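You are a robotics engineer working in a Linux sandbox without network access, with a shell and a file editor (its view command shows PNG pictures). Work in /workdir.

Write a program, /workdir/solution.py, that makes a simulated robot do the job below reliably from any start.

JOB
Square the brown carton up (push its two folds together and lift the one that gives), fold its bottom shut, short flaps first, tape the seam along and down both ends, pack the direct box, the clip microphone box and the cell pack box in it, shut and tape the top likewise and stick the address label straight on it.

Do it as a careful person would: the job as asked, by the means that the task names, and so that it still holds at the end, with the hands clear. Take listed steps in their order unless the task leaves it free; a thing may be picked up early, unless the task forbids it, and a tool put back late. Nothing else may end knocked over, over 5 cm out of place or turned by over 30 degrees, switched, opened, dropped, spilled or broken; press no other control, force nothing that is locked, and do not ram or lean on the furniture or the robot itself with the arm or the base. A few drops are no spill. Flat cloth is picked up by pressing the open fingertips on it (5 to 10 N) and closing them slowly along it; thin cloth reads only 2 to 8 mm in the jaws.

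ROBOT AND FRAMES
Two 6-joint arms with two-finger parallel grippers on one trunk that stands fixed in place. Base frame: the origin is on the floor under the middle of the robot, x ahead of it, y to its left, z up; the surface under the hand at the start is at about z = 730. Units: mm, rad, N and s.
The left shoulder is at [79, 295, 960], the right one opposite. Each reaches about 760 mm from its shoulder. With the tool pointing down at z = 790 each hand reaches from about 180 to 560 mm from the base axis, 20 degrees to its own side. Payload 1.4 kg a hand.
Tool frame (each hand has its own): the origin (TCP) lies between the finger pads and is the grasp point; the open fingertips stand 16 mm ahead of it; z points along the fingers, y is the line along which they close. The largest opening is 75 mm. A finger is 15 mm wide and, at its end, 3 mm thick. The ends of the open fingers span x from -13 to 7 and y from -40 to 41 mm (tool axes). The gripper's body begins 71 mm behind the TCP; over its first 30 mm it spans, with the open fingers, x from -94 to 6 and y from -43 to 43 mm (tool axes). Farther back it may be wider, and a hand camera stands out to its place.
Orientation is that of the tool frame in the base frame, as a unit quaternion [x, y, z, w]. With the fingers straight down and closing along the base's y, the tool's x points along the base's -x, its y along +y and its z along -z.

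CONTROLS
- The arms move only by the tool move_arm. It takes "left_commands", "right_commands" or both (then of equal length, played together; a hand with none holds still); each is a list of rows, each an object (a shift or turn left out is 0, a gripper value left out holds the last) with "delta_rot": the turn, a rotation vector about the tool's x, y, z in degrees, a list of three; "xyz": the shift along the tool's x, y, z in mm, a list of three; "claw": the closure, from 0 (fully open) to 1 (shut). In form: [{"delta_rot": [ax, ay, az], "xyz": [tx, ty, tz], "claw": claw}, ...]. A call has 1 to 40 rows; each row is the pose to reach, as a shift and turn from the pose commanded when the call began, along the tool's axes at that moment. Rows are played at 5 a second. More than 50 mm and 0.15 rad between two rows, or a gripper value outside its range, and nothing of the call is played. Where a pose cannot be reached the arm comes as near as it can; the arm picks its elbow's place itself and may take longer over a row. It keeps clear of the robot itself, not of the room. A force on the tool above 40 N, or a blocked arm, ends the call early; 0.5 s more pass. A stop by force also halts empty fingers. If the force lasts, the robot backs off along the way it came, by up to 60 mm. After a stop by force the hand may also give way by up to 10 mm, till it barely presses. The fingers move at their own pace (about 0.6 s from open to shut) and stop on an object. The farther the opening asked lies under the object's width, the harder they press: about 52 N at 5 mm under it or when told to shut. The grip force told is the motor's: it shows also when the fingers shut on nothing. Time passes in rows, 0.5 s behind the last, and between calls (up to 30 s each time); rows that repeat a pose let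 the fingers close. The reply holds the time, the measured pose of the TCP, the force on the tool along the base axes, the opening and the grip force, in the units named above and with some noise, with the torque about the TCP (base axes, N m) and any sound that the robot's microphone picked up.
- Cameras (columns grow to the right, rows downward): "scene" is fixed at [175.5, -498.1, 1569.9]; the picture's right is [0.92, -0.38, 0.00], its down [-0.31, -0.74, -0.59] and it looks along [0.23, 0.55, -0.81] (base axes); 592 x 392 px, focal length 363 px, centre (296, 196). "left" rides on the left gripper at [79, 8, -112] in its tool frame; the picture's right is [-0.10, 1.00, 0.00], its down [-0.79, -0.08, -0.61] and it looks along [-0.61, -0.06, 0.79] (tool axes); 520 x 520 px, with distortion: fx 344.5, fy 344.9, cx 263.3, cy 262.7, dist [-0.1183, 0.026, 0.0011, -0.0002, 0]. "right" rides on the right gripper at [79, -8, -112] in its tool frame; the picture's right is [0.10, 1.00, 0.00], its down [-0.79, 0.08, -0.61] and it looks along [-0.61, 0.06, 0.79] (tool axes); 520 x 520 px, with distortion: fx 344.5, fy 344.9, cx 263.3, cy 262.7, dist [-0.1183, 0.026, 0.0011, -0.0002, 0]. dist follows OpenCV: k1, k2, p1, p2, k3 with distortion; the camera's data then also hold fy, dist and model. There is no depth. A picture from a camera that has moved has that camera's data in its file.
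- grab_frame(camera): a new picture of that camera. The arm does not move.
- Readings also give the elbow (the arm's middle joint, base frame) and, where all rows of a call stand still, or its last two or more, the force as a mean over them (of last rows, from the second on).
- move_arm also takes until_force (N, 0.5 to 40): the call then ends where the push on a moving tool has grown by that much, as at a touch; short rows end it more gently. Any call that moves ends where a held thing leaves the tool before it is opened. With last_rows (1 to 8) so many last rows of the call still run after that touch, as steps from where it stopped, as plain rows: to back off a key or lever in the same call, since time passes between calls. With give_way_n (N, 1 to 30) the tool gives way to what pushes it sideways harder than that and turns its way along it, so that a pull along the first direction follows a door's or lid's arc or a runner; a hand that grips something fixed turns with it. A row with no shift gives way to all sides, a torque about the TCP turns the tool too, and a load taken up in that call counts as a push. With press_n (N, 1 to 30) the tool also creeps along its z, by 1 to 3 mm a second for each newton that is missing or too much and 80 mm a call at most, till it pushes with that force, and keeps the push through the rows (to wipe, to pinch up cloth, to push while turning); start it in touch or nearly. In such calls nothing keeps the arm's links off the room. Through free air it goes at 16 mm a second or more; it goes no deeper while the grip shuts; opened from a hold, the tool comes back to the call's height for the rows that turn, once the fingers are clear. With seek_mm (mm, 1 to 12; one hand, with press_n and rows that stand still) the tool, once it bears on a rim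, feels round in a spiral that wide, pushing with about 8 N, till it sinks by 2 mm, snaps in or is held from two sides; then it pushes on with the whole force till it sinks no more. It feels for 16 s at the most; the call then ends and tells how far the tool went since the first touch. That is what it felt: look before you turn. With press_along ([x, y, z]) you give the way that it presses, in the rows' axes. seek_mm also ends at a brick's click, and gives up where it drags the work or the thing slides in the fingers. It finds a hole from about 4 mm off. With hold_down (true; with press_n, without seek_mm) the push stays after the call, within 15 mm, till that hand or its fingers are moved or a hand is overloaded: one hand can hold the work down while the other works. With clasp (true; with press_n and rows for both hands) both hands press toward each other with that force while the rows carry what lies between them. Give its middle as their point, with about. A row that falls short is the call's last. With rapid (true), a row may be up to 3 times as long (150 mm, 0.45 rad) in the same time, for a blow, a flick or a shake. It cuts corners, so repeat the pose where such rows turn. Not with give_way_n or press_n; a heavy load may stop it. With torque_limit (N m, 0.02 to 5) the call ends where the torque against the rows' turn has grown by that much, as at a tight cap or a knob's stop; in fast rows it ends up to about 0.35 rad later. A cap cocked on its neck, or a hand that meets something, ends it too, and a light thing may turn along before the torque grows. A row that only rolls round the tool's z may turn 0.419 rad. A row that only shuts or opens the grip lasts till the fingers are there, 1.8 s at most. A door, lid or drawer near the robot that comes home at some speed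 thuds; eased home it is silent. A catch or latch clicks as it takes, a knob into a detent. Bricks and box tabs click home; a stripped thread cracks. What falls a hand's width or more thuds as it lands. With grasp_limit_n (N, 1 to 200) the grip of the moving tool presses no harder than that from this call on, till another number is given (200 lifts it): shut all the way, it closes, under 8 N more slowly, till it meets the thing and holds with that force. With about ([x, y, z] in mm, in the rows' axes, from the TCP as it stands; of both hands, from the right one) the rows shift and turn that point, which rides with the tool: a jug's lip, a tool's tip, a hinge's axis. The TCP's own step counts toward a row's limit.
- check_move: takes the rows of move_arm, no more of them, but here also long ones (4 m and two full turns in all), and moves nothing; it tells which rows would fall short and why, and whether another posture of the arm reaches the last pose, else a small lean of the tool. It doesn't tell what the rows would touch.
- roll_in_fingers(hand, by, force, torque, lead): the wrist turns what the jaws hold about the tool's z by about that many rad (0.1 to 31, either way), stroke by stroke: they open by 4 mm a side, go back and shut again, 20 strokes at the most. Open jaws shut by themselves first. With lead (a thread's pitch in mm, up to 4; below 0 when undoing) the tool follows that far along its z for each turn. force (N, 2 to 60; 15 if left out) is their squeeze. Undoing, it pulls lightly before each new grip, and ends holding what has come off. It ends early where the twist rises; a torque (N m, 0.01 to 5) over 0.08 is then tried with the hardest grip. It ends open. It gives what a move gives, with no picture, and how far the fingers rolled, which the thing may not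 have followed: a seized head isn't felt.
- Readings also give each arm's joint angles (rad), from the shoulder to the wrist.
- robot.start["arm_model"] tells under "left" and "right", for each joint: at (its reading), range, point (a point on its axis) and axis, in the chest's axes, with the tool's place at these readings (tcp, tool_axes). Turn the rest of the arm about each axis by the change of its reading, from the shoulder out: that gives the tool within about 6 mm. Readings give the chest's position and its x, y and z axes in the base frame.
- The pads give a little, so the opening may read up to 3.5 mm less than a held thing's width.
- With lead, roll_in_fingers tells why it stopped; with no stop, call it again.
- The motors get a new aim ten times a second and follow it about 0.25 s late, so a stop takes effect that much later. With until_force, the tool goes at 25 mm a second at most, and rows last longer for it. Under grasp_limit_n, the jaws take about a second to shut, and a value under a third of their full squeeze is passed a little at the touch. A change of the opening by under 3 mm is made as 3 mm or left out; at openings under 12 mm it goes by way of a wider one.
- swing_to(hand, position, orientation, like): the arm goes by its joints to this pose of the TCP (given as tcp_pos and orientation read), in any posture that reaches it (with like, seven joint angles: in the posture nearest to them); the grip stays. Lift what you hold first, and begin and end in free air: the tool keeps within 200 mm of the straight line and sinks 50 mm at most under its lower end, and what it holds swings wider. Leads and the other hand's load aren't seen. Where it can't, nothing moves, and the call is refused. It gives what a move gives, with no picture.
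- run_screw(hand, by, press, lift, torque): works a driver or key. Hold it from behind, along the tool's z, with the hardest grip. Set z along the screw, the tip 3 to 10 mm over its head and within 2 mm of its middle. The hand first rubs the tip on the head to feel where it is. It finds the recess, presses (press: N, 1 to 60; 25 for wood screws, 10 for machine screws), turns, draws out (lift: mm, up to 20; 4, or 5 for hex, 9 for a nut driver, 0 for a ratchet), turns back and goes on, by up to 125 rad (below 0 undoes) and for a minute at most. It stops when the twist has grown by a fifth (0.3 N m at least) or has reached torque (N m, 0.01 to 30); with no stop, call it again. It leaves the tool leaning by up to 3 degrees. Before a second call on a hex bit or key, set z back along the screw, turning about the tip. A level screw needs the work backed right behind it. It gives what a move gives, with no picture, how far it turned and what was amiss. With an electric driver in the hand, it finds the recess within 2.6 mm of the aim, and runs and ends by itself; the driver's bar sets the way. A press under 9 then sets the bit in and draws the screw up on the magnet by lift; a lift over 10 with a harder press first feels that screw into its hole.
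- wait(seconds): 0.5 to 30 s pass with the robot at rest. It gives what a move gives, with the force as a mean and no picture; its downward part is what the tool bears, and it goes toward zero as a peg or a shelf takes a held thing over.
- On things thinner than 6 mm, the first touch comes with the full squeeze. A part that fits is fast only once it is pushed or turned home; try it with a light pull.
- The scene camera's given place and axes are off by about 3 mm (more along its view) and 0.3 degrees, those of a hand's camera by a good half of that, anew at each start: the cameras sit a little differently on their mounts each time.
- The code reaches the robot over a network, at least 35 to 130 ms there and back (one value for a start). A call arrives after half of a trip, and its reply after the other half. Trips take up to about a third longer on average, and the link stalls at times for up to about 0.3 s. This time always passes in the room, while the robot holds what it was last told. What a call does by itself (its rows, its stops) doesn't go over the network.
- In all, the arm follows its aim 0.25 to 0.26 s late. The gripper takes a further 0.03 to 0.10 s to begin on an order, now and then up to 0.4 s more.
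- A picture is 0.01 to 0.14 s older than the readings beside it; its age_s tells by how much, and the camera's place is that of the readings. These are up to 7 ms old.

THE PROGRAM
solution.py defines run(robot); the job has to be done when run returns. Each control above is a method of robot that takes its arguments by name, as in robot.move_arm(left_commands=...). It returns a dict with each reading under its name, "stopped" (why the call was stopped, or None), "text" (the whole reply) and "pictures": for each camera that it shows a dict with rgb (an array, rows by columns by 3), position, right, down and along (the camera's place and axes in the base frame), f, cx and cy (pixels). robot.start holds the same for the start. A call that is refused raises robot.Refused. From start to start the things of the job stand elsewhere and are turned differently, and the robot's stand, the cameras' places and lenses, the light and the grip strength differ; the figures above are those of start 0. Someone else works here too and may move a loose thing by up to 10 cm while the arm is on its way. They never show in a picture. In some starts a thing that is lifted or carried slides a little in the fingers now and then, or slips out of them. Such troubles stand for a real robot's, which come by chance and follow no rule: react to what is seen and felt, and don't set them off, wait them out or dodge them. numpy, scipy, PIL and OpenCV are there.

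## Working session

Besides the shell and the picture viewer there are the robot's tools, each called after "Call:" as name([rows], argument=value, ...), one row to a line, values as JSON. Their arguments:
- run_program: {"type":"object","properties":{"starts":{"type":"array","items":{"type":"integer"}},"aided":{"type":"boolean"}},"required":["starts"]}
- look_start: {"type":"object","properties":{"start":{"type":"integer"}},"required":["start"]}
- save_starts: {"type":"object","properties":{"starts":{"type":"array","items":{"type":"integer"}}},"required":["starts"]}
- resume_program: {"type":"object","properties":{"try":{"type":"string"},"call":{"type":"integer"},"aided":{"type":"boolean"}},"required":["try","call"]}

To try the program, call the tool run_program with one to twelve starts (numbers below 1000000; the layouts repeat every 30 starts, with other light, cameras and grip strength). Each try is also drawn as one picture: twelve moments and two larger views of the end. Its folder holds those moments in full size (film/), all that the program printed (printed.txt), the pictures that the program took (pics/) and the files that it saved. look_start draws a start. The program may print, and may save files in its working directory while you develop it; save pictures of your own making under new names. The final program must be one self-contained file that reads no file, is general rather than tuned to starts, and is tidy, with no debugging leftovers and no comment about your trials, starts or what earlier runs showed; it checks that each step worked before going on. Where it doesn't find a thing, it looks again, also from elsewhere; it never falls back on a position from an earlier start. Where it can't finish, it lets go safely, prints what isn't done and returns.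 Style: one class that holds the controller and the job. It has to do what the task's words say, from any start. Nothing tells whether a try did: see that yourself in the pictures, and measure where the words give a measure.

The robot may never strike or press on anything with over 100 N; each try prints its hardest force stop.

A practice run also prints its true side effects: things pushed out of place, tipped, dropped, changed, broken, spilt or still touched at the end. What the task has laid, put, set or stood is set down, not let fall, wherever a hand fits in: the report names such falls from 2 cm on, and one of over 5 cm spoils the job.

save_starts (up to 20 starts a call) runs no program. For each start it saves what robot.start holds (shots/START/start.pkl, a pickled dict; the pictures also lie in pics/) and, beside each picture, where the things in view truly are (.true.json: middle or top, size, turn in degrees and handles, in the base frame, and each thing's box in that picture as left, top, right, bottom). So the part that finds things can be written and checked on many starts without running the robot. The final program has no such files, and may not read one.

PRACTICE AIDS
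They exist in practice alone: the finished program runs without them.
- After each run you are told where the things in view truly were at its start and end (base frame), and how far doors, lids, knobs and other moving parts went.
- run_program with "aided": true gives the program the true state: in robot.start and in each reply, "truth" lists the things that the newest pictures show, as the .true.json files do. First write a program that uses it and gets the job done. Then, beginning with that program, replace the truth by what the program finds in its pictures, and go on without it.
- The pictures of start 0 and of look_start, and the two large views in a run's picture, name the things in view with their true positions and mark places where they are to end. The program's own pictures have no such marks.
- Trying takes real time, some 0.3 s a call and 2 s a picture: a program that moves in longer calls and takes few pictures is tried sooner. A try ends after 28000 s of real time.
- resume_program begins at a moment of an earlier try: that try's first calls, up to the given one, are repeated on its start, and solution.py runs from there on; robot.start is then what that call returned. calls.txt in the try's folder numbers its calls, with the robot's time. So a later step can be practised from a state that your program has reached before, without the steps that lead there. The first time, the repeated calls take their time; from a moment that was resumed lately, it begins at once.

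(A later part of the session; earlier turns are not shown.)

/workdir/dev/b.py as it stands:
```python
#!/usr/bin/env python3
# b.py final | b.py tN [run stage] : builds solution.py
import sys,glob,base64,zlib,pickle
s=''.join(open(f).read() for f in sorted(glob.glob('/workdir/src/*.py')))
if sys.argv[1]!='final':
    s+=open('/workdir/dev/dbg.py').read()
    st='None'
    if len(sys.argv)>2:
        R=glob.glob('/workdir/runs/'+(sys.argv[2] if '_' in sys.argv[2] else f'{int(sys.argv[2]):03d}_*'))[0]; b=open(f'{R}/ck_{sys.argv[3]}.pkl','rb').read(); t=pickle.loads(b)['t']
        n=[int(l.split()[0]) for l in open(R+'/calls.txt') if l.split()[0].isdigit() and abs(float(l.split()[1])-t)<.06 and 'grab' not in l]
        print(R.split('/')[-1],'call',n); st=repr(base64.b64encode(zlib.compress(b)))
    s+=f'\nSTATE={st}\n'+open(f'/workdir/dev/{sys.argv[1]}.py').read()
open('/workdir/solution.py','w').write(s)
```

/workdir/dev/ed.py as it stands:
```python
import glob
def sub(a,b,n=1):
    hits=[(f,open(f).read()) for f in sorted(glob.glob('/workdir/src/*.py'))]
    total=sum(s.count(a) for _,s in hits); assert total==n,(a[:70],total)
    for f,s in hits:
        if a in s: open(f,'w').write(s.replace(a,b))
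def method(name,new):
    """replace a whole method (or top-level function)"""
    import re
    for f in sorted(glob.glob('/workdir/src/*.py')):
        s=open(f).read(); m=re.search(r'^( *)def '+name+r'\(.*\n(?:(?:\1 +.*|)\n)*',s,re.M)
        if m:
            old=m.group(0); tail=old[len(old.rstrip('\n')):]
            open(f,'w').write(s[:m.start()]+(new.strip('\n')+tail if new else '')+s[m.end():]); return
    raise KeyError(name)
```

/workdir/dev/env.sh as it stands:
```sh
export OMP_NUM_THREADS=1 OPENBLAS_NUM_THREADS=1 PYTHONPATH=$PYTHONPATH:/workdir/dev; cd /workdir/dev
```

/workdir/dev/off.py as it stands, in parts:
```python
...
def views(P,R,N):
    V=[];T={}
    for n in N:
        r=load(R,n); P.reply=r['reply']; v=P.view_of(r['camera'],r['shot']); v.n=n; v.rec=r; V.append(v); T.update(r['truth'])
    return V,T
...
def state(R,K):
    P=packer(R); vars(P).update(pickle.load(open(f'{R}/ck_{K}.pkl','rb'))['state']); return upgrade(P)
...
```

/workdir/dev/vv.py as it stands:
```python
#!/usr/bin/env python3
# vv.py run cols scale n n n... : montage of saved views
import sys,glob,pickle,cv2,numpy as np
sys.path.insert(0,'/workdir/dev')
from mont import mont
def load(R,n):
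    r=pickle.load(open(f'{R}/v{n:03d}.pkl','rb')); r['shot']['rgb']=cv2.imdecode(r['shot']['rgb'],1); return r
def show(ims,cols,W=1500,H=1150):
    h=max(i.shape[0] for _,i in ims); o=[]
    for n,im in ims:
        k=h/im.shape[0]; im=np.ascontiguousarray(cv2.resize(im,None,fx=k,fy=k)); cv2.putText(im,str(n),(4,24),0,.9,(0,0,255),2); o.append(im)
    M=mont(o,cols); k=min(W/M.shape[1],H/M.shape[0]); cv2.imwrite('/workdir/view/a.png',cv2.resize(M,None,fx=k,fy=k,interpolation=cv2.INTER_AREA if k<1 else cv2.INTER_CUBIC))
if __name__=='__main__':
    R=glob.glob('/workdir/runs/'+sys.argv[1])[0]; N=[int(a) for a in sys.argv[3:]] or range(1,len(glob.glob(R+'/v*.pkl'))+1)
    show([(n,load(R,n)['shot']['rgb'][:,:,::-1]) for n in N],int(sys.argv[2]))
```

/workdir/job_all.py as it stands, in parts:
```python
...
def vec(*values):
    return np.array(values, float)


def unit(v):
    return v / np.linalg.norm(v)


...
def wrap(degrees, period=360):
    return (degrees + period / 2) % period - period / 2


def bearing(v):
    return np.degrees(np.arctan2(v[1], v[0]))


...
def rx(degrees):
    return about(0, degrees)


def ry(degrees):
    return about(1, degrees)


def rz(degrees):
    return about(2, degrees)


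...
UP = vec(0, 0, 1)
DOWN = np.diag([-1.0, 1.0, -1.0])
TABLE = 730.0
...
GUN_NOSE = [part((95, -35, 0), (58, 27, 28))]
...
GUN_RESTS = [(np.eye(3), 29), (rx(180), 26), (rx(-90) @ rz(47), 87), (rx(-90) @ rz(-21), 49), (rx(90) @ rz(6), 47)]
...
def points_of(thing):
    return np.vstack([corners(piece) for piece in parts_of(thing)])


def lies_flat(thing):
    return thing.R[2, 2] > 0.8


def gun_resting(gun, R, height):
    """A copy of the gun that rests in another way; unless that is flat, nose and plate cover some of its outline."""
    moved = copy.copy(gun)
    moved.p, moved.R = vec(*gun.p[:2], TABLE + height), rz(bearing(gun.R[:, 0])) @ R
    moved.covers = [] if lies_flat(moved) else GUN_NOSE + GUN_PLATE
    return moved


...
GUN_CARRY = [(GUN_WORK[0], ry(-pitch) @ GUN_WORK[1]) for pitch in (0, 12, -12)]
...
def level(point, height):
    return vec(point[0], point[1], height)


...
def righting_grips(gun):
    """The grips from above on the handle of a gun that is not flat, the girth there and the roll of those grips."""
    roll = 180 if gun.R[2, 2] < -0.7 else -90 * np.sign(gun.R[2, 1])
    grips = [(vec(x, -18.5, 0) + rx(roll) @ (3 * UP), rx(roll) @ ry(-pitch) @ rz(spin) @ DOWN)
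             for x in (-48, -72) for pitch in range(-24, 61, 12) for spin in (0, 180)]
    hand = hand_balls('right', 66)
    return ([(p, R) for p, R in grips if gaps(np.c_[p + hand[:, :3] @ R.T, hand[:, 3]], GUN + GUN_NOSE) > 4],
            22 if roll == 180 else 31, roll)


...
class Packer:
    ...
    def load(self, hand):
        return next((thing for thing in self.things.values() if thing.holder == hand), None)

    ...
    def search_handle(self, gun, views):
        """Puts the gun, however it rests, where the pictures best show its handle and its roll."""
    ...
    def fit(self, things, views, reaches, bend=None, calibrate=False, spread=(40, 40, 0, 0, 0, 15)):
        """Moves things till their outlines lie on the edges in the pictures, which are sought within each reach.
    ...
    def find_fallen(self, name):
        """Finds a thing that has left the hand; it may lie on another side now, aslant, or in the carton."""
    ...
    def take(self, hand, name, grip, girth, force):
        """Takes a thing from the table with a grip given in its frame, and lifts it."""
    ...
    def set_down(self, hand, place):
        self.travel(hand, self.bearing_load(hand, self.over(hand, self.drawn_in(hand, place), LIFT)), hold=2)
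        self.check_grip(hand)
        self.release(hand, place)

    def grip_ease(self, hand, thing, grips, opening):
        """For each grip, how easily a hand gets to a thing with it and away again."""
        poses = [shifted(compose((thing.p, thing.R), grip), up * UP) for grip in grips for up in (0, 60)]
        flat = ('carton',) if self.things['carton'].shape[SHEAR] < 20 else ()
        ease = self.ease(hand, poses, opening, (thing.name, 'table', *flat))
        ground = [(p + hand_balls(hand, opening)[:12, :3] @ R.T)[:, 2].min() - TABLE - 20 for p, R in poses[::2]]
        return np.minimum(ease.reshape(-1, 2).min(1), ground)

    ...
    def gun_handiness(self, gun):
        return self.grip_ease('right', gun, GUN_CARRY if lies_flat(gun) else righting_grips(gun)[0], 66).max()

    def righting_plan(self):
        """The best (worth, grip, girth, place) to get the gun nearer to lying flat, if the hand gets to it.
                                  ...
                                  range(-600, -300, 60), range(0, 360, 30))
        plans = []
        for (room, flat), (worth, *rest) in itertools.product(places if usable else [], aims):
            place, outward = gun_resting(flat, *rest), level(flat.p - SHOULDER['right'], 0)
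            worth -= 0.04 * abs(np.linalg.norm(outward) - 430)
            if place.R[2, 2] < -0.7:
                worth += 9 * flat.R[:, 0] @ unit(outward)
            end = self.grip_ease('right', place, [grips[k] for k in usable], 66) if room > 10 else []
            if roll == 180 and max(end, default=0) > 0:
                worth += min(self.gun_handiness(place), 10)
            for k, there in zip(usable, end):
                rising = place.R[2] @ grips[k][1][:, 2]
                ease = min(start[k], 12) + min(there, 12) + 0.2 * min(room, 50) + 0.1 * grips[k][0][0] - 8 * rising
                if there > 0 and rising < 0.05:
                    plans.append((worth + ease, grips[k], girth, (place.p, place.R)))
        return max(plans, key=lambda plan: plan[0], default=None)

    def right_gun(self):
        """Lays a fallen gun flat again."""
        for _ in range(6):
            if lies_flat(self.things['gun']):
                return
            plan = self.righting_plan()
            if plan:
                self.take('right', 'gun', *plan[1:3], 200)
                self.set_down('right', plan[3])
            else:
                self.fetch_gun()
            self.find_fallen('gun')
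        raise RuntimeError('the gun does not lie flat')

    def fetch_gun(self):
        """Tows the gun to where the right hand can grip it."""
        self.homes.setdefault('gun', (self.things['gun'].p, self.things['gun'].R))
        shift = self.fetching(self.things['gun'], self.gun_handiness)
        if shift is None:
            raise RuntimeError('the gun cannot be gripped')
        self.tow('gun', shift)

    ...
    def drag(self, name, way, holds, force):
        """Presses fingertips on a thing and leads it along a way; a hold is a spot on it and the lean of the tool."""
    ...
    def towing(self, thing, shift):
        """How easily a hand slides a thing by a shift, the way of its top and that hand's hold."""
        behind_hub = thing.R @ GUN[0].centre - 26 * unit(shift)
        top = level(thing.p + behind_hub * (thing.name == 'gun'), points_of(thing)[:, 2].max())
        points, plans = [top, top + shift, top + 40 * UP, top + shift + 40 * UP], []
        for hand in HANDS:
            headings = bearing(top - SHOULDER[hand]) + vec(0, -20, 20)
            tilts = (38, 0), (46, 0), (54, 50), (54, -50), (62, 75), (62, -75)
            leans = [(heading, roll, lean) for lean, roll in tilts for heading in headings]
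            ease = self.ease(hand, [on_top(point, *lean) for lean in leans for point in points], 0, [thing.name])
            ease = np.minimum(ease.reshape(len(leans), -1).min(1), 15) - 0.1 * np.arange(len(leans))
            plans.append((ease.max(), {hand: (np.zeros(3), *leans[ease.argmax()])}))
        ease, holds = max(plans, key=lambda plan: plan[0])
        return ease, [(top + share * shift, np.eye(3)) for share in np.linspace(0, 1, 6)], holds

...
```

View /workdir/view/a.png

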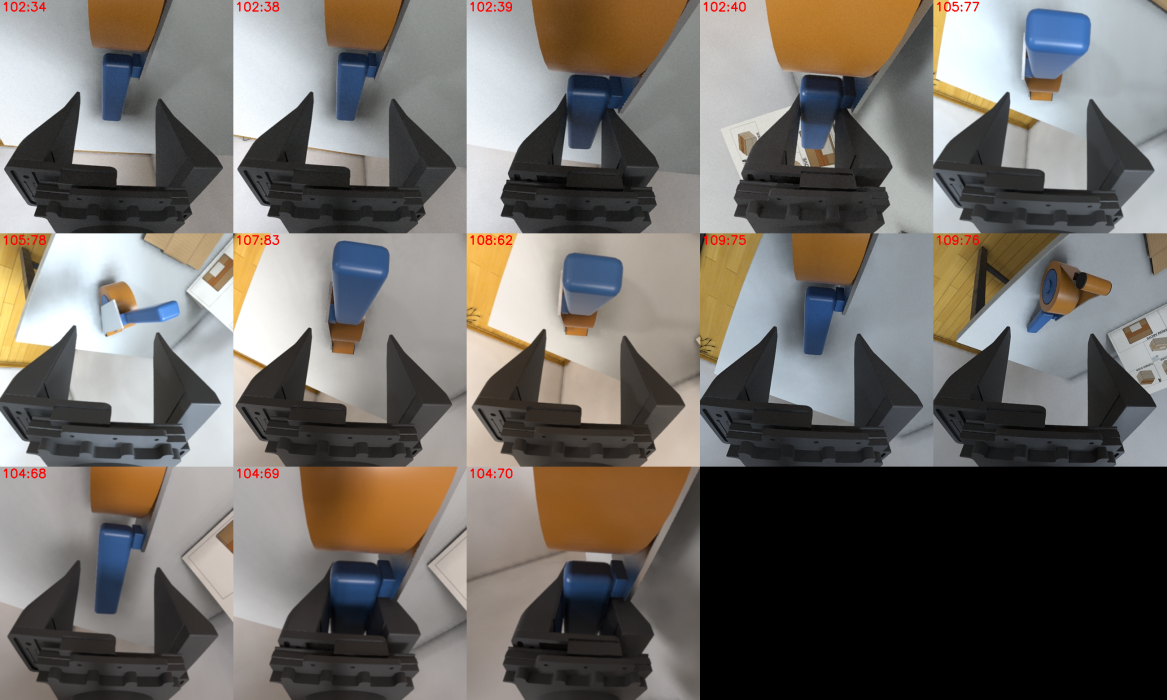

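```bash
cd /workdir; . dev/env.sh; cat > /tmp/e7.py <<'EOF'
from ed import *
sub("""    grips = [(vec(x, -18.5, 0) + rx(roll) @ (3 * UP), rx(roll) @ ry(-pitch) @ rz(spin) @ DOWN)
             for x in (-48, -72) for pitch in range(-24, 61, 12) for spin in (0, 180)]
""","""    grips = [(vec(x, -18.5, 0) + rx(roll) @ UP, rx(roll) @ ry(-pitch) @ rz(spin) @ DOWN)
             for pitch in range(-36, 61, 12) for spin in (0, 180)
             for x in ((-48, -72) if roll == 180 else (-64 - max(pitch, 0) / 4,))]
""")
sub("22 if roll == 180 else 31, roll)","22 if roll == 180 else 34, roll)")
sub("""            if roll == 180 and max(end, default=0) > 0:
                worth += min(self.gun_handiness(place), 10)
""","""            if max(end, default=0) > 0 and roll == 180:
                worth += min(self.gun_handiness(place), 10)
            elif max(end, default=0) > 0:
                worth += np.clip(self.grip_ease('right', flat, GUN_CARRY[:3], 66).max(), 0, 8)
""")
sub("""        top = level(thing.p + behind_hub * (thing.name == 'gun'), points_of(thing)[:, 2].max())
""","""        top = level(thing.p + behind_hub * (thing.name == 'gun'), points_of(thing)[:, 2].max())
        if thing.name == 'gun' and on_edge(thing):
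            top = level(top - 50 * unit(shift), TABLE + 88)
""")
sub("""def gun_resting(""","""def on_edge(thing):
    return abs(thing.R[2, 2]) < 0.7


def gun_resting(""")
sub("""    roll = 180 if gun.R[2, 2] < -0.7 else -90 * np.sign(gun.R[2, 1])
""","""    roll = -90 * np.sign(gun.R[2, 1]) if on_edge(gun) else 180
""")
sub("return thing.R[2, 2] > 0.8","return thing.R[2, 2] >= 0.7")
method('right_gun','''    def right_gun(self):
        """Lays a fallen gun flat again; if the hand cannot grip it, it is first tipped over or towed."""
        for _ in range(6):
            gun = self.things['gun']
            if lies_flat(gun):
                return
            plan = self.righting_plan()
            if plan:
                self.take('right', 'gun', *plan[1:3], 200)
                self.set_down('right', plan[3])
            elif on_edge(gun):
                self.drag('gun', *self.towing(gun, level(-105 * gun.R[:, 2], 0))[1:], 0)
            else:
                self.fetch_gun()
            self.find_fallen('gun')
        raise RuntimeError('the gun does not lie flat')
''')
EOF
python3 /tmp/e7.py; python3 g2.py | grep -v "|"; python3 - <<'EOF'
from off import *
for R,K in (('100_start104','d0_0'),('100_start109','d1_0')):
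    pass
P=state('/workdir/runs/099_start108','d0'); g=P.things['gun']
for p,yaw in (((565,-492),163),((499,-473),119),((478,-508),107),((566,-486),146),((607,-498),180)):
    g.p=vec(*p,0); g.R=rz(yaw); x=gun_resting(g,*GUN_RESTS[3]); P.things['gun']=x
    e,way,h=P.towing(x,level(-105*x.R[:,2],0)); print(p,yaw,'handy',round(P.gun_handiness(x)),'topple',round(e),way[0][0],way[-1][0],h)
EOF
cd /workdir; python3 dev/b.py t9
```

```text
    21 worth 49 x -48.0 toolz in gun [-0.2  0.   1. ] place [ 380. -600.  756.] yaw 30 Zup -1.00 tool z [-0.2 -0.1 -1. ] 1s
    21 worth 62 x -48.0 toolz in gun [0.6 0.  0.8] place [ 380. -600.  817.] yaw -60 Zup 0.00 tool z [ 0.9  0.1 -0.4] 2s
    13 worth 27 x -76.0 toolz in gun [ 0.7  0.7 -0. ] place [ 420.  -600.   772.2] yaw -120 Zup 0.91 tool z [ 0.2 -0.9 -0.3] 1s
    13 worth 31 x -64.0 toolz in gun [ 0.  1. -0.] place [ 420.  -540.   772.2] yaw 180 Zup 0.91 tool z [-0.  -0.9 -0.4] 3s
    21 worth 55 x -48.0 toolz in gun [0. 0. 1.] place [ 500. -600.  817.] yaw -150 Zup 0.00 tool z [ 0.5 -0.9 -0. ] 1s
    13 worth 31 x -64.0 toolz in gun [-0.4  0.9 -0. ] place [ 420.  -540.   772.2] yaw 150 Zup 0.91 tool z [-0.1 -0.9 -0.4] 1s
    21 worth 45 x -48.0 toolz in gun [-0.2  0.   1. ] place [ 500. -600.  756.] yaw 30 Zup -1.00 tool z [-0.2 -0.1 -1. ] 1s
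    21 worth 56 x -48.0 toolz in gun [0.4 0.  0.9] place [ 540. -540.  817.] yaw -150 Zup 0.00 tool z [ 0.2 -0.9 -0.3] 1s
    13 worth 24 x -64.0 toolz in gun [ 0.  1. -0.] place [ 500.  -600.   772.2] yaw -120 Zup 0.91 tool z [ 0.8 -0.5 -0.4] 1s
    none 13 -102.58532895430719
    none 13 -5.025726018908131
(565, -492) 163 handy -103 topple 15 [ 505.9 -552.9  818. ] [ 536.6 -452.5  818. ] {'right': (array([0., 0., 0.]), np.float64(-29.558259337894754), 0, 38)}
(499, -473) 119 handy -34 topple 15 [ 414.2 -475.8  818. ] [ 506.  -424.8  818. ] {'right': (array([0., 0., 0.]), np.float64(-26.39040127076922), 0, 38)}
(478, -508) 107 handy -23 topple 15 [ 394.5 -493.1  818. ] [ 494.9 -462.4  818. ] {'right': (array([0., 0., 0.]), np.float64(-29.993504821694355), 0, 38)}
(566, -486) 146 handy -86 topple 15 [ 491.7 -527.   818. ] [ 550.4 -439.9  818. ] {'right': (array([0., 0., 0.]), np.float64(-27.73175691094684), 0, 38)}
(607, -498) 180 handy -120 topple 15 [ 568.3 -573.5  818. ] [ 568.3 -468.5  818. ] {'right': (array([0., 0., 0.]), np.float64(-28.28334039397718), 0, 38)}
```

Call:
run_program(starts=[104,105,107,108,109], aided=true)

```text
start 104: the program ran to its end; ended at 357 s after 165 calls; force stops 0; side effects: none; picture: runs/101_start104/film.png
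truly, at the start (base frame, mm): brown carton middle [376.0, -62.0, 732.0], turned -36.0 degrees; direct box middle [387.0, 261.0, 748.0], turned 39.0 degrees; brown carton inside top [350.0, -98.0, 803.0], turned -36.0 degrees; clip microphone box middle [261.0, 229.0, 746.0], turned -52.0 degrees; cell pack box middle [443.0, 138.0, 745.0], turned -87.0 degrees; address label middle [562.0, 114.0, 805.0], turned -75.0 degrees; brown carton left bottom flap middle [303.0, -111.0, 738.0], turned to 0.0 degrees (shut 90.0, open 0.0); brown carton left wall middle [352.0, -45.0, 738.0], turned to 2.0 degrees (shut 90.0, open 0.0); brown carton front bottom flap middle [325.0, -132.0, 732.0], turned to 0.0 degrees (shut 90.0, open 0.0); brown carton left top flap middle [400.0, 22.0, 738.0], turned to 0.0 degrees (shut 90.0, open 0.0); brown carton front top flap middle [427.0, 7.0, 732.0], turned to 0.0 degrees (shut 90.0, open 0.0); label feeder middle [598.0, 124.0, 767.0], turned -75.0 degrees; brown carton back bottom flap middle [439.0, -214.0, 741.0], turned to 0.0 degrees (shut 90.0, open 0.0); brown carton back wall middle [489.0, -145.0, 741.0], turned to 178.0 degrees (shut 90.0, open 0.0); brown carton back top flap middle [540.0, -75.0, 741.0], turned to 0.0 degrees (shut 90.0, open 0.0); blue tape gun middle [408.0, -405.0, 759.0], turned 0.0 degrees
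truly, at the end (base frame, mm): direct box middle [387.0, 261.0, 748.0], turned 39.0 degrees; brown carton inside top [356.0, -98.0, 803.0], turned -26.0 degrees; clip microphone box middle [261.0, 229.0, 746.0], turned -52.0 degrees; cell pack box middle [443.0, 138.0, 745.0], turned -87.0 degrees; address label middle [562.0, 114.0, 805.0], turned -75.0 degrees; blue tape gun middle [420.0, -518.0, 759.0], turned -172.0 degrees
truly, parts that move: brown carton left bottom flap turns from 90 (shut) to 0 (open) degrees: 0 at the start, 0 to 0 on the way, 0 at the end; brown carton left wall turns from 90 (shut) to 0 (open) degrees: 2 at the start, 2 to 2 on the way, 2 at the end; brown carton front bottom flap turns from 90 (shut) to 0 (open) degrees: 0 at the start, 0 to 0.1 on the way, 0.1 at the end; brown carton left top flap turns from 90 (shut) to 0 (open) degrees: 0 at the start, 0 to 0 on the way, 0 at the end; brown carton front top flap turns from 90 (shut) to 0 (open) degrees: 0 at the start, 0 to 0.1 on the way, 0.1 at the end; brown carton back bottom flap turns from 90 (shut) to 0 (open) degrees: 0 at the start, 0 to 0.5 on the way, 0.5 at the end; brown carton back wall turns from 90 (shut) to 0 (open) degrees: 178 at the start, 178 to 178 on the way, 178 at the end; brown carton back top flap turns from 90 (shut) to 0 (open) degrees: 0 at the start, 0 to 0 on the way, 0 at the end

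start 105: the program ran to its end; ended at 435 s after 169 calls; force stops 0; side effects: post gun on the floor; picture: runs/101_start105/film.png
truly, at the start (base frame, mm): brown carton middle [516.0, -152.0, 732.0], turned -77.0 degrees; direct box middle [584.0, 73.0, 748.0], turned -145.0 degrees; brown carton inside top [473.0, -162.0, 803.0], turned -77.0 degrees; clip microphone box middle [397.0, 187.0, 746.0], turned 59.0 degrees; cell pack box middle [550.0, 212.0, 745.0], turned -114.0 degrees; address label middle [696.0, 101.0, 805.0], turned -87.0 degrees; brown carton left bottom flap middle [429.0, -142.0, 738.0], turned to 0.0 degrees (shut 90.0, open 0.0); brown carton front bottom flap middle [432.0, -172.0, 732.0], turned to 0.0 degrees (shut 90.0, open 0.0); brown carton left wall middle [510.0, -123.0, 738.0], turned to 2.0 degrees (shut 90.0, open 0.0); brown carton back bottom flap middle [464.0, -308.0, 741.0], turned to 0.0 degrees (shut 90.0, open 0.0); brown carton left top flap middle [590.0, -105.0, 738.0], turned to 0.0 degrees (shut 90.0, open 0.0); brown carton front top flap middle [601.0, -133.0, 732.0], turned to 0.0 degrees (shut 90.0, open 0.0); brown carton back wall middle [548.0, -289.0, 741.0], turned to 178.0 degrees (shut 90.0, open 0.0); brown carton back top flap middle [632.0, -269.0, 741.0], turned to 0.0 degrees (shut 90.0, open 0.0)
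truly, at the end (base frame, mm): direct box middle [584.0, 73.0, 748.0], turned -145.0 degrees; brown carton inside top [473.0, -162.0, 803.0], turned -77.0 degrees; clip microphone box middle [397.0, 187.0, 746.0], turned 59.0 degrees; cell pack box middle [550.0, 212.0, 745.0], turned -114.0 degrees; address label middle [696.0, 101.0, 805.0], turned -87.0 degrees
truly, parts that move: brown carton left bottom flap turns from 90 (shut) to 0 (open) degrees: 0 at the start, 0 to 0 on the way, 0 at the end; brown carton front bottom flap turns from 90 (shut) to 0 (open) degrees: 0 at the start, 0 to 0 on the way, 0 at the end; brown carton left wall turns from 90 (shut) to 0 (open) degrees: 2 at the start, 2 to 2 on the way, 2 at the end; brown carton back bottom flap turns from 90 (shut) to 0 (open) degrees: 0 at the start, 0 to 0 on the way, 0 at the end; brown carton left top flap turns from 90 (shut) to 0 (open) degrees: 0 at the start, 0 to 0 on the way, 0 at the end; brown carton front top flap turns from 90 (shut) to 0 (open) degrees: 0 at the start, 0 to 0 on the way, 0 at the end; brown carton back wall turns from 90 (shut) to 0 (open) degrees: 178 at the start, 178 to 178 on the way, 178 at the end; brown carton back top flap turns from 90 (shut) to 0 (open) degrees: 0 at the start, 0 to 0 on the way, 0 at the end

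start 107: the program ran to its end; ended at 301 s after 161 calls; force stops 0; side effects: none; picture: runs/101_start107/film.png
truly, at the start (base frame, mm): brown carton middle [397.0, -239.0, 732.0], turned -6.0 degrees; direct box middle [473.0, 82.0, 748.0], turned 82.0 degrees; brown carton inside top [392.0, -284.0, 803.0], turned -6.0 degrees; clip microphone box middle [375.0, 55.0, 746.0], turned 99.0 degrees; cell pack box middle [451.0, -54.0, 745.0], turned -3.0 degrees; address label middle [571.0, 57.0, 805.0], turned -86.0 degrees; brown carton left wall middle [367.0, -236.0, 738.0], turned to 2.0 degrees (shut 90.0, open 0.0); brown carton left bottom flap middle [358.0, -318.0, 738.0], turned to 0.0 degrees (shut 90.0, open 0.0); brown carton left top flap middle [377.0, -154.0, 738.0], turned to 0.0 degrees (shut 90.0, open 0.0); brown carton front bottom flap middle [388.0, -325.0, 732.0], turned to 0.0 degrees (shut 90.0, open 0.0); brown carton front top flap middle [407.0, -153.0, 732.0], turned to 0.0 degrees (shut 90.0, open 0.0); brown carton back wall middle [536.0, -255.0, 741.0], turned to 178.0 degrees (shut 90.0, open 0.0); brown carton back bottom flap middle [527.0, -341.0, 741.0], turned to 0.0 degrees (shut 90.0, open 0.0); brown carton back top flap middle [546.0, -169.0, 741.0], turned to 0.0 degrees (shut 90.0, open 0.0); blue tape gun middle [494.0, -592.0, 759.0], turned 29.0 degrees
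truly, at the end (base frame, mm): direct box middle [473.0, 82.0, 748.0], turned 82.0 degrees; brown carton inside top [392.0, -284.0, 803.0], turned -6.0 degrees; clip microphone box middle [375.0, 55.0, 746.0], turned 99.0 degrees; cell pack box middle [451.0, -54.0, 745.0], turned -3.0 degrees; address label middle [571.0, 57.0, 805.0], turned -86.0 degrees; blue tape gun middle [423.0, -599.0, 759.0], turned -116.0 degrees
truly, parts that move: brown carton left wall turns from 90 (shut) to 0 (open) degrees: 2 at the start, 2 to 2 on the way, 2 at the end; brown carton left bottom flap turns from 90 (shut) to 0 (open) degrees: 0 at the start, 0 to 0 on the way, 0 at the end; brown carton left top flap turns from 90 (shut) to 0 (open) degrees: 0 at the start, 0 to 0 on the way, 0 at the end; brown carton front bottom flap turns from 90 (shut) to 0 (open) degrees: 0 at the start, 0 to 0 on the way, 0 at the end; brown carton front top flap turns from 90 (shut) to 0 (open) degrees: 0 at the start, 0 to 0 on the way, 0 at the end; brown carton back wall turns from 90 (shut) to 0 (open) degrees: 178 at the start, 178 to 178 on the way, 178 at the end; brown carton back bottom flap turns from 90 (shut) to 0 (open) degrees: 0 at the start, 0 to 0 on the way, 0 at the end; brown carton back top flap turns from 90 (shut) to 0 (open) degrees: 0 at the start, 0 to 0 on the way, 0 at the end

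start 108: the program ran to its end; ended at 531 s after 226 calls; force stops 0; side effects: none; picture: runs/101_start108/film.png
truly, at the start (base frame, mm): brown carton middle [435.0, -209.0, 732.0], turned -76.0 degrees; direct box middle [402.0, -9.0, 748.0], turned 173.0 degrees; brown carton inside top [392.0, -220.0, 803.0], turned -76.0 degrees; clip microphone box middle [413.0, 102.0, 746.0], turned 113.0 degrees; cell pack box middle [528.0, 62.0, 745.0], turned 106.0 degrees; address label middle [671.0, 33.0, 805.0], turned -111.0 degrees; brown carton left bottom flap middle [348.0, -200.0, 738.0], turned to 0.0 degrees (shut 90.0, open 0.0); brown carton front bottom flap middle [351.0, -230.0, 732.0], turned to 0.0 degrees (shut 90.0, open 0.0); brown carton left wall middle [428.0, -180.0, 738.0], turned to 2.0 degrees (shut 90.0, open 0.0); brown carton back bottom flap middle [385.0, -366.0, 741.0], turned to 0.0 degrees (shut 90.0, open 0.0); brown carton left top flap middle [508.0, -160.0, 738.0], turned to 0.0 degrees (shut 90.0, open 0.0); brown carton front top flap middle [519.0, -188.0, 732.0], turned to 0.0 degrees (shut 90.0, open 0.0); brown carton back wall middle [469.0, -345.0, 741.0], turned to 178.0 degrees (shut 90.0, open 0.0); brown carton back top flap middle [553.0, -324.0, 741.0], turned to 0.0 degrees (shut 90.0, open 0.0)
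truly, at the end (base frame, mm): direct box middle [402.0, -9.0, 748.0], turned 173.0 degrees; brown carton inside top [287.0, -210.0, 803.0], turned -47.0 degrees; clip microphone box middle [413.0, 102.0, 746.0], turned 113.0 degrees; cell pack box middle [528.0, 62.0, 745.0], turned 106.0 degrees; address label middle [671.0, 33.0, 805.0], turned -111.0 degrees
truly, parts that move: brown carton left bottom flap turns from 90 (shut) to 0 (open) degrees: 0 at the start, 0 to 0.1 on the way, 0.1 at the end; brown carton front bottom flap turns from 90 (shut) to 0 (open) degrees: 0 at the start, 0 to 0.2 on the way, 0.2 at the end; brown carton left wall turns from 90 (shut) to 0 (open) degrees: 2 at the start, 2 to 2 on the way, 2 at the end; brown carton back bottom flap turns from 90 (shut) to 0 (open) degrees: 0 at the start, 0 to 0.1 on the way, 0.1 at the end; brown carton left top flap turns from 90 (shut) to 0 (open) degrees: 0 at the start, 0 to 0.1 on the way, 0.1 at the end; brown carton front top flap turns from 90 (shut) to 0 (open) degrees: 0 at the start, 0 to 0.1 on the way, 0.1 at the end; brown carton back wall turns from 90 (shut) to 0 (open) degrees: 178 at the start, 178 to 178 on the way, 178 at the end; brown carton back top flap turns from 90 (shut) to 0 (open) degrees: 0 at the start, 0 to 0.7 on the way, 0.5 at the end

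start 109: the program ran to its end; ended at 421 s after 226 calls; force stops 1, the hardest at 45 N; side effects: none; picture: runs/101_start109/film.png
truly, at the start (base frame, mm): brown carton middle [470.0, -167.0, 732.0], turned -74.0 degrees; direct box middle [503.0, 94.0, 748.0], turned 171.0 degrees; brown carton inside top [427.0, -179.0, 803.0], turned -74.0 degrees; clip microphone box middle [401.0, 42.0, 746.0], turned 97.0 degrees; cell pack box middle [650.0, 32.0, 745.0], turned -141.0 degrees; address label middle [745.0, 45.0, 805.0], turned -94.0 degrees; brown carton left bottom flap middle [382.0, -161.0, 738.0], turned to 0.0 degrees (shut 90.0, open 0.0); brown carton front bottom flap middle [387.0, -191.0, 732.0], turned to 0.0 degrees (shut 90.0, open 0.0); brown carton back bottom flap middle [425.0, -325.0, 741.0], turned to 0.0 degrees (shut 90.0, open 0.0); brown carton left wall middle [461.0, -138.0, 738.0], turned to 2.0 degrees (shut 90.0, open 0.0); brown carton back wall middle [508.0, -301.0, 741.0], turned to 178.0 degrees (shut 90.0, open 0.0); brown carton left top flap middle [541.0, -115.0, 738.0], turned to 0.0 degrees (shut 90.0, open 0.0); brown carton front top flap middle [553.0, -143.0, 732.0], turned to 0.0 degrees (shut 90.0, open 0.0); brown carton back top flap middle [591.0, -277.0, 741.0], turned to 0.0 degrees (shut 90.0, open 0.0)
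truly, at the end (base frame, mm): brown carton middle [472.0, -162.0, 732.0], turned -75.0 degrees; direct box middle [503.0, 94.0, 748.0], turned 171.0 degrees; brown carton inside top [429.0, -174.0, 804.0], turned -75.0 degrees; clip microphone box middle [401.0, 42.0, 746.0], turned 97.0 degrees; cell pack box middle [650.0, 32.0, 745.0], turned -141.0 degrees; address label middle [745.0, 45.0, 805.0], turned -94.0 degrees
truly, parts that move: brown carton left bottom flap turns from 90 (shut) to 0 (open) degrees: 0 at the start, 0 to 0 on the way, 0 at the end; brown carton front bottom flap turns from 90 (shut) to 0 (open) degrees: 0 at the start, 0 to 0 on the way, 0 at the end; brown carton back bottom flap turns from 90 (shut) to 0 (open) degrees: 0 at the start, 0 to 0.5 on the way, 0.5 at the end; brown carton left wall turns from 90 (shut) to 0 (open) degrees: 2 at the start, 2 to 2 on the way, 2 at the end; brown carton back wall turns from 90 (shut) to 0 (open) degrees: 178 at the start, 178 to 178 on the way, 178 at the end; brown carton left top flap turns from 90 (shut) to 0 (open) degrees: 0 at the start, 0 to 0 on the way, 0 at the end; brown carton front top flap turns from 90 (shut) to 0 (open) degrees: 0 at the start, 0 to 0 on the way, -0 at the end; brown carton back top flap turns from 90 (shut) to 0 (open) degrees: 0 at the start, 0 to 0 on the way, 0 at the end
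```

```bash
cd /workdir; for d in runs/101_*; do echo == $d; grep -a "DROP\|FOUND\|TROUBLE\|READY\|STOP" $d/log.txt | cut -c1-190; done
```

```text
== runs/101_start104
[162] DROP 0
[215] FOUND (564 -407 763) yaw 133 up (0 -1 10) m0.71 view 36 {'centre': [564.0, -401.0, 761.0], 'yaw': 133.0, 'tilt': 6}
[243] READY {'centre': [390.0, -558.0, 759.0], 'yaw': 21.0, 'tilt': 0}
[260] DROP 1
[298] FOUND (350 -554 785) yaw 55 up (4 -9 -2) m0.70 view 51 {'centre': [352.0, -550.0, 779.0], 'yaw': 55.0, 'tilt': 90}
[330] FOUND (421 -522 759) yaw -173 up (0 0 10) m0.72 view 59 {'centre': [420.0, -518.0, 759.0], 'yaw': -172.0, 'tilt': 0}
[357] READY {'centre': [420.0, -518.0, 759.0], 'yaw': -172.0, 'tilt': 0}
== runs/101_start105
[168] DROP 0
[236] TROUBLE the gun is not to be seen
[321] TROUBLE the gun is not to be seen
[388] TROUBLE the gun is not to be seen
[435] TROUBLE the gun is not to be seen
== runs/101_start107
[143] DROP 0
[155] FOUND (366 -638 756) yaw 115 up (0 0 -10) m0.72 view 26 {'centre': [365.0, -637.0, 757.0], 'yaw': 116.0, 'tilt': 176}
[183] FOUND (418 -543 756) yaw 30 up (0 0 -10) m0.72 view 34 {'centre': [418.0, -544.0, 757.0], 'yaw': 35.0, 'tilt': 176}
[217] FOUND (429 -544 817) yaw -56 up (-7 -7 0) m0.71 view 42 {'centre': [426.0, -551.0, 817.0], 'yaw': -59.0, 'tilt': 90}
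[253] FOUND (408 -581 775) yaw -118 up (0 10 -3) m0.63 view 52 {'centre': [428.0, -598.0, 759.0], 'yaw': -116.0, 'tilt': 0}
[285] TROUBLE the fingers have missed the gun
[299] FOUND (425 -596 759) yaw -116 up (0 0 10) m0.71 view 62 {'centre': [423.0, -599.0, 759.0], 'yaw': -116.0, 'tilt': 0}
[299] READY {'centre': [423.0, -599.0, 759.0], 'yaw': -116.0, 'tilt': 0}
== runs/101_start108
[168] DROP 0
[186] FOUND (589 -506 779) yaw 173 up (4 -9 0) m0.73 view 34 {'centre': [580.0, -507.0, 779.0], 'yaw': 172.0, 'tilt': 90}
[234] FOUND (591 -463 779) yaw 157 up (4 -9 0) m0.58 view 41 {'centre': [590.0, -466.0, 779.0], 'yaw': 156.0, 'tilt': 90}
[299] FOUND (608 -436 779) yaw 145 up (4 -9 0) m0.57 view 49 {'centre': [607.0, -439.0, 779.0], 'yaw': 144.0, 'tilt': 90}
[338] FOUND (636 -400 780) yaw 133 up (4 -9 0) m0.82 view 54 {'centre': [637.0, -405.0, 779.0], 'yaw': 132.0, 'tilt': 90}
[360] FOUND (695 -333 759) yaw 109 up (0 0 10) m0.72 view 58 {'centre': [691.0, -335.0, 760.0], 'yaw': 109.0, 'tilt': 1}
[530] READY {'centre': [446.0, -595.0, 759.0], 'yaw': 30.0, 'tilt': 0}
== runs/101_start109
[170] DROP 0
[206] FOUND (367 -724 756) yaw 114 up (0 0 -10) m0.71 view 35 {'centre': [372.0, -724.0, 757.0], 'yaw': 113.0, 'tilt': 176}
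[243] FOUND (455 -601 759) yaw 59 up (0 0 -10) m0.77 view 47 {'centre': [461.0, -602.0, 757.0], 'yaw': 58.0, 'tilt': 176}
[270] STOP stopped in row 4 (right hand): the force on the tool passed its limit at 45 N (the readings are from after the stop); the commanded pose is now the me ['run', 'right_gun', 'f', 't
[271] TROUBLE a move was stopped: stopped in row 4 (right hand): the force on the tool passed its limit at 45 N (the readings are from after the stop); the commanded pose is now the measured
[291] FOUND (453 -600 756) yaw 57 up (0 0 -10) m0.77 view 57 {'centre': [457.0, -598.0, 757.0], 'yaw': 60.0, 'tilt': 175}
[335] FOUND (541 -551 817) yaw -150 up (-7 -7 0) m0.63 view 67 {'centre': [545.0, -550.0, 817.0], 'yaw': -147.0, 'tilt': 90}
[386] FOUND (478 -583 779) yaw -111 up (4 -9 0) m0.47 view 79 {'centre': [498.0, -592.0, 759.0], 'yaw': -112.0, 'tilt': 0}
[405] TROUBLE the gun is not to be seen
[418] FOUND (492 -592 759) yaw -110 up (0 0 10) m0.64 view 89 {'centre': [498.0, -592.0, 759.0], 'yaw': -112.0, 'tilt': 0}
[418] READY {'centre': [498.0, -592.0, 759.0], 'yaw': -112.0, 'tilt': 0}
```

```bash
cd /workdir; . dev/env.sh; cat > g3.py <<'EOF'
from off import *
def rest(t):
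    return 0 if t['tilt']<20 else 1 if t['tilt']>160 else 2 if t['centre'][2]>800 else 3
for R,K,n in [('101_start107','d0_0',52),('101_start109','d0_0',79),('101_start104','d0_0',59),('101_start104','d0_0',51),('101_start107','d0_0',26),('101_start107','d0_0',42),('101_start109','d0_0',35),('101_start108','d0_0',41),('101_start108','d0_0',49),('100_start105','d1_0',90),('100_start108','d0_0',66),('100_start108','d0_0',50)]:
    R='/workdir/runs/'+R; P=state(R,K); N=[n]
    while len(N)<3 and load(R,N[0]-1)['camera']!='scene': N.insert(0,N[0]-1)
    V,T=views(P,R,N); g=P.things['gun']; t=T.get('blue tape gun'); g.p=vec(*t['centre'])+(13,17,0); g.R=rz(t['yaw']+3); out=[]
    for j,r in enumerate(GUN_RESTS[:1]+GUN_RESTS):
        x=gun_resting(g,*r)
        if j==0: x.covers=GUN_NOSE
        P.search_handle(x,V); P.fit([x],V,(18,12,9,4)); out.append(f"{'*' if max(j-1,0)==rest(t) else ' '}m{x.match:.2f} d{x.doubt:.1f} e{np.linalg.norm(x.p-t['centre']):.0f}")
    print(R[-3:],N,' | '.join(out))
EOF
python3 g3.py
```

```text
107 [51, 52] *m0.67 d1.5 e3 | *m0.64 d1.4 e3 |  m0.33 d1.7 e5 |  m0.25 d4.8 e64 |  m0.38 d1.9 e27 |  m0.54 d2.1 e28
109 [78, 79] *m0.66 d1.5 e7 | *m0.63 d1.5 e6 |  m0.25 d5.2 e35 |  m0.35 d4.1 e66 |  m0.39 d1.9 e29 |  m0.52 d2.3 e31
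104 [57, 58, 59] *m0.71 d0.9 e4 | *m0.69 d0.8 e4 |  m0.36 d1.2 e10 |  m0.43 d3.0 e78 |  m0.29 d1.6 e25 |  m0.37 d2.2 e24
104 [50, 51]  m0.37 d2.2 e39 |  m0.38 d2.1 e39 |  m0.39 d2.8 e32 |  m0.24 d2.1 e40 | *m0.65 d1.7 e4 |  m0.34 d5.0 e31
107 [24, 25, 26]  m0.26 d3.2 e13 |  m0.24 d2.3 e6 | *m0.45 d2.4 e2 |  m0.11 d12.9 e101 |  m0.15 d5.1 e33 |  m0.25 d5.9 e24
107 [40, 41, 42]  m0.08 d10.0 e313 |  m0.07 d10.0 e313 |  m0.14 d1.8 e92 | *m0.51 d1.4 e7 |  m0.15 d3.9 e69 |  m0.14 d1.9 e42
109 [34, 35]  m0.23 d10.2 e33 |  m0.26 d2.3 e15 | *m0.48 d3.0 e5 |  m0.11 d5.9 e123 |  m0.33 d2.3 e30 |  m0.16 d7.1 e27
108 [40, 41]  m0.24 d4.5 e25 |  m0.17 d5.2 e20 |  m0.24 d4.0 e24 |  m0.25 d6.2 e43 | *m0.70 d1.7 e4 |  m0.41 d2.4 e8
108 [47, 48, 49]  m0.30 d11.6 e205 |  m0.27 d9.4 e205 |  m0.06 d8.3 e131 |  m0.21 d3.5 e42 | *m0.62 d1.3 e3 |  m0.47 d1.9 e8
105 [89, 90]  m0.05 d6.6 e103 |  m0.06 d4.0 e92 |  m0.19 d5.6 e115 | *m0.27 d4.2 e4 |  m0.09 d4.0 e74 |  m0.08 d5.3 e113
108 [65, 66]  m0.16 d4.5 e112 |  m0.23 d2.9 e97 |  m0.22 d3.3 e101 | *m0.53 d2.7 e11 |  m0.18 d6.7 e73 |  m0.13 d5.7 e61
108 [48, 49, 50]  m0.19 d1.6 e6 |  m0.23 d1.5 e6 | *m0.58 d1.4 e6 |  m0.01 d43.6 e117 |  m0.37 d2.7 e44 |  m0.35 d2.1 e23
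```

```bash
cd /workdir; . dev/env.sh; cat > g4.py <<'EOF'
from off import *
rng=np.random.default_rng(0)
for R,K,N in [('101_start107','d0_0',range(49,53)),('101_start109','d0_0',range(75,80)),('101_start104','d0_0',range(57,60))]:
    R='/workdir/runs/'+R; P=state(R,K)
    V,T=views(P,R,N); g=P.things['gun']; t=T.get('blue tape gun'); print([v.camera for v in V])
    for k in range(5):
        g.p=vec(*t['centre'])+rng.uniform(-20,20,3)*(1,1,0); g.R=rz(t['yaw']+rng.uniform(-20,20)); out=[]
        x=gun_resting(g,*GUN_RESTS[0]); P.search_handle(x,V); out.append(f"search e{np.linalg.norm(x.p-t['centre']):.0f} y{wrap(bearing(x.R[:,0])-t['yaw']):.0f}")
        for _ in range(2): P.fit([x],V,(18,12,9,4)); out.append(f"m{x.match:.2f} d{x.doubt:.1f} e{np.linalg.norm(x.p-t['centre']):.0f}")
        for j in (3,4):
            x=gun_resting(g,*GUN_RESTS[j]); P.search_handle(x,V); P.fit([x],V,(18,12,9,4)); out.append(f"{j}: m{x.match:.2f}")
        print('  ',' | '.join(out))
EOF
python3 g4.py
```

```text
['right', 'scene', 'right', 'scene']
   search e55 y-27 | m0.24 d3.2 e56 | m0.26 d2.5 e54 | 3: m0.29 | 4: m0.51
   search e48 y-23 | m0.31 d2.4 e21 | m0.65 d1.0 e2 | 3: m0.32 | 4: m0.50
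   search e58 y-28 | m0.26 d2.8 e55 | m0.25 d2.4 e54 | 3: m0.32 | 4: m0.52
   search e19 y11 | m0.65 d1.0 e2 | m0.65 d1.0 e2 | 3: m0.32 | 4: m0.52
   search e56 y-27 | m0.24 d2.4 e55 | m0.25 d2.9 e54 | 3: m0.27 | 4: m0.50
['right', 'right', 'scene', 'right', 'scene']
   search e15 y6 | m0.55 d0.8 e5 | m0.55 d0.8 e5 | 3: m0.35 | 4: m0.41
   search e25 y11 | m0.56 d0.8 e5 | m0.56 d0.8 e5 | 3: m0.34 | 4: m0.41
   search e24 y12 | m0.56 d0.8 e5 | m0.56 d0.8 e5 | 3: m0.34 | 4: m0.41
   search e46 y-16 | m0.36 d1.4 e19 | m0.55 d0.8 e5 | 3: m0.35 | 4: m0.41
   search e27 y10 | m0.56 d0.8 e5 | m0.56 d0.8 e5 | 3: m0.35 | 4: m0.41
['right', 'right', 'scene']
   search e17 y10 | m0.68 d0.8 e4 | m0.68 d0.8 e4 | 3: m0.29 | 4: m0.38
   search e15 y5 | m0.68 d0.8 e4 | m0.68 d0.8 e4 | 3: m0.29 | 4: m0.38
   search e17 y6 | m0.68 d0.8 e4 | m0.69 d0.8 e4 | 3: m0.30 | 4: m0.39
   search e18 y10 | m0.69 d0.8 e4 | m0.69 d0.8 e4 | 3: m0.22 | 4: m0.38
   search e28 y14 | m0.68 d0.8 e4 | m0.68 d0.8 e4 | 3: m0.30 | 4: m0.38
```

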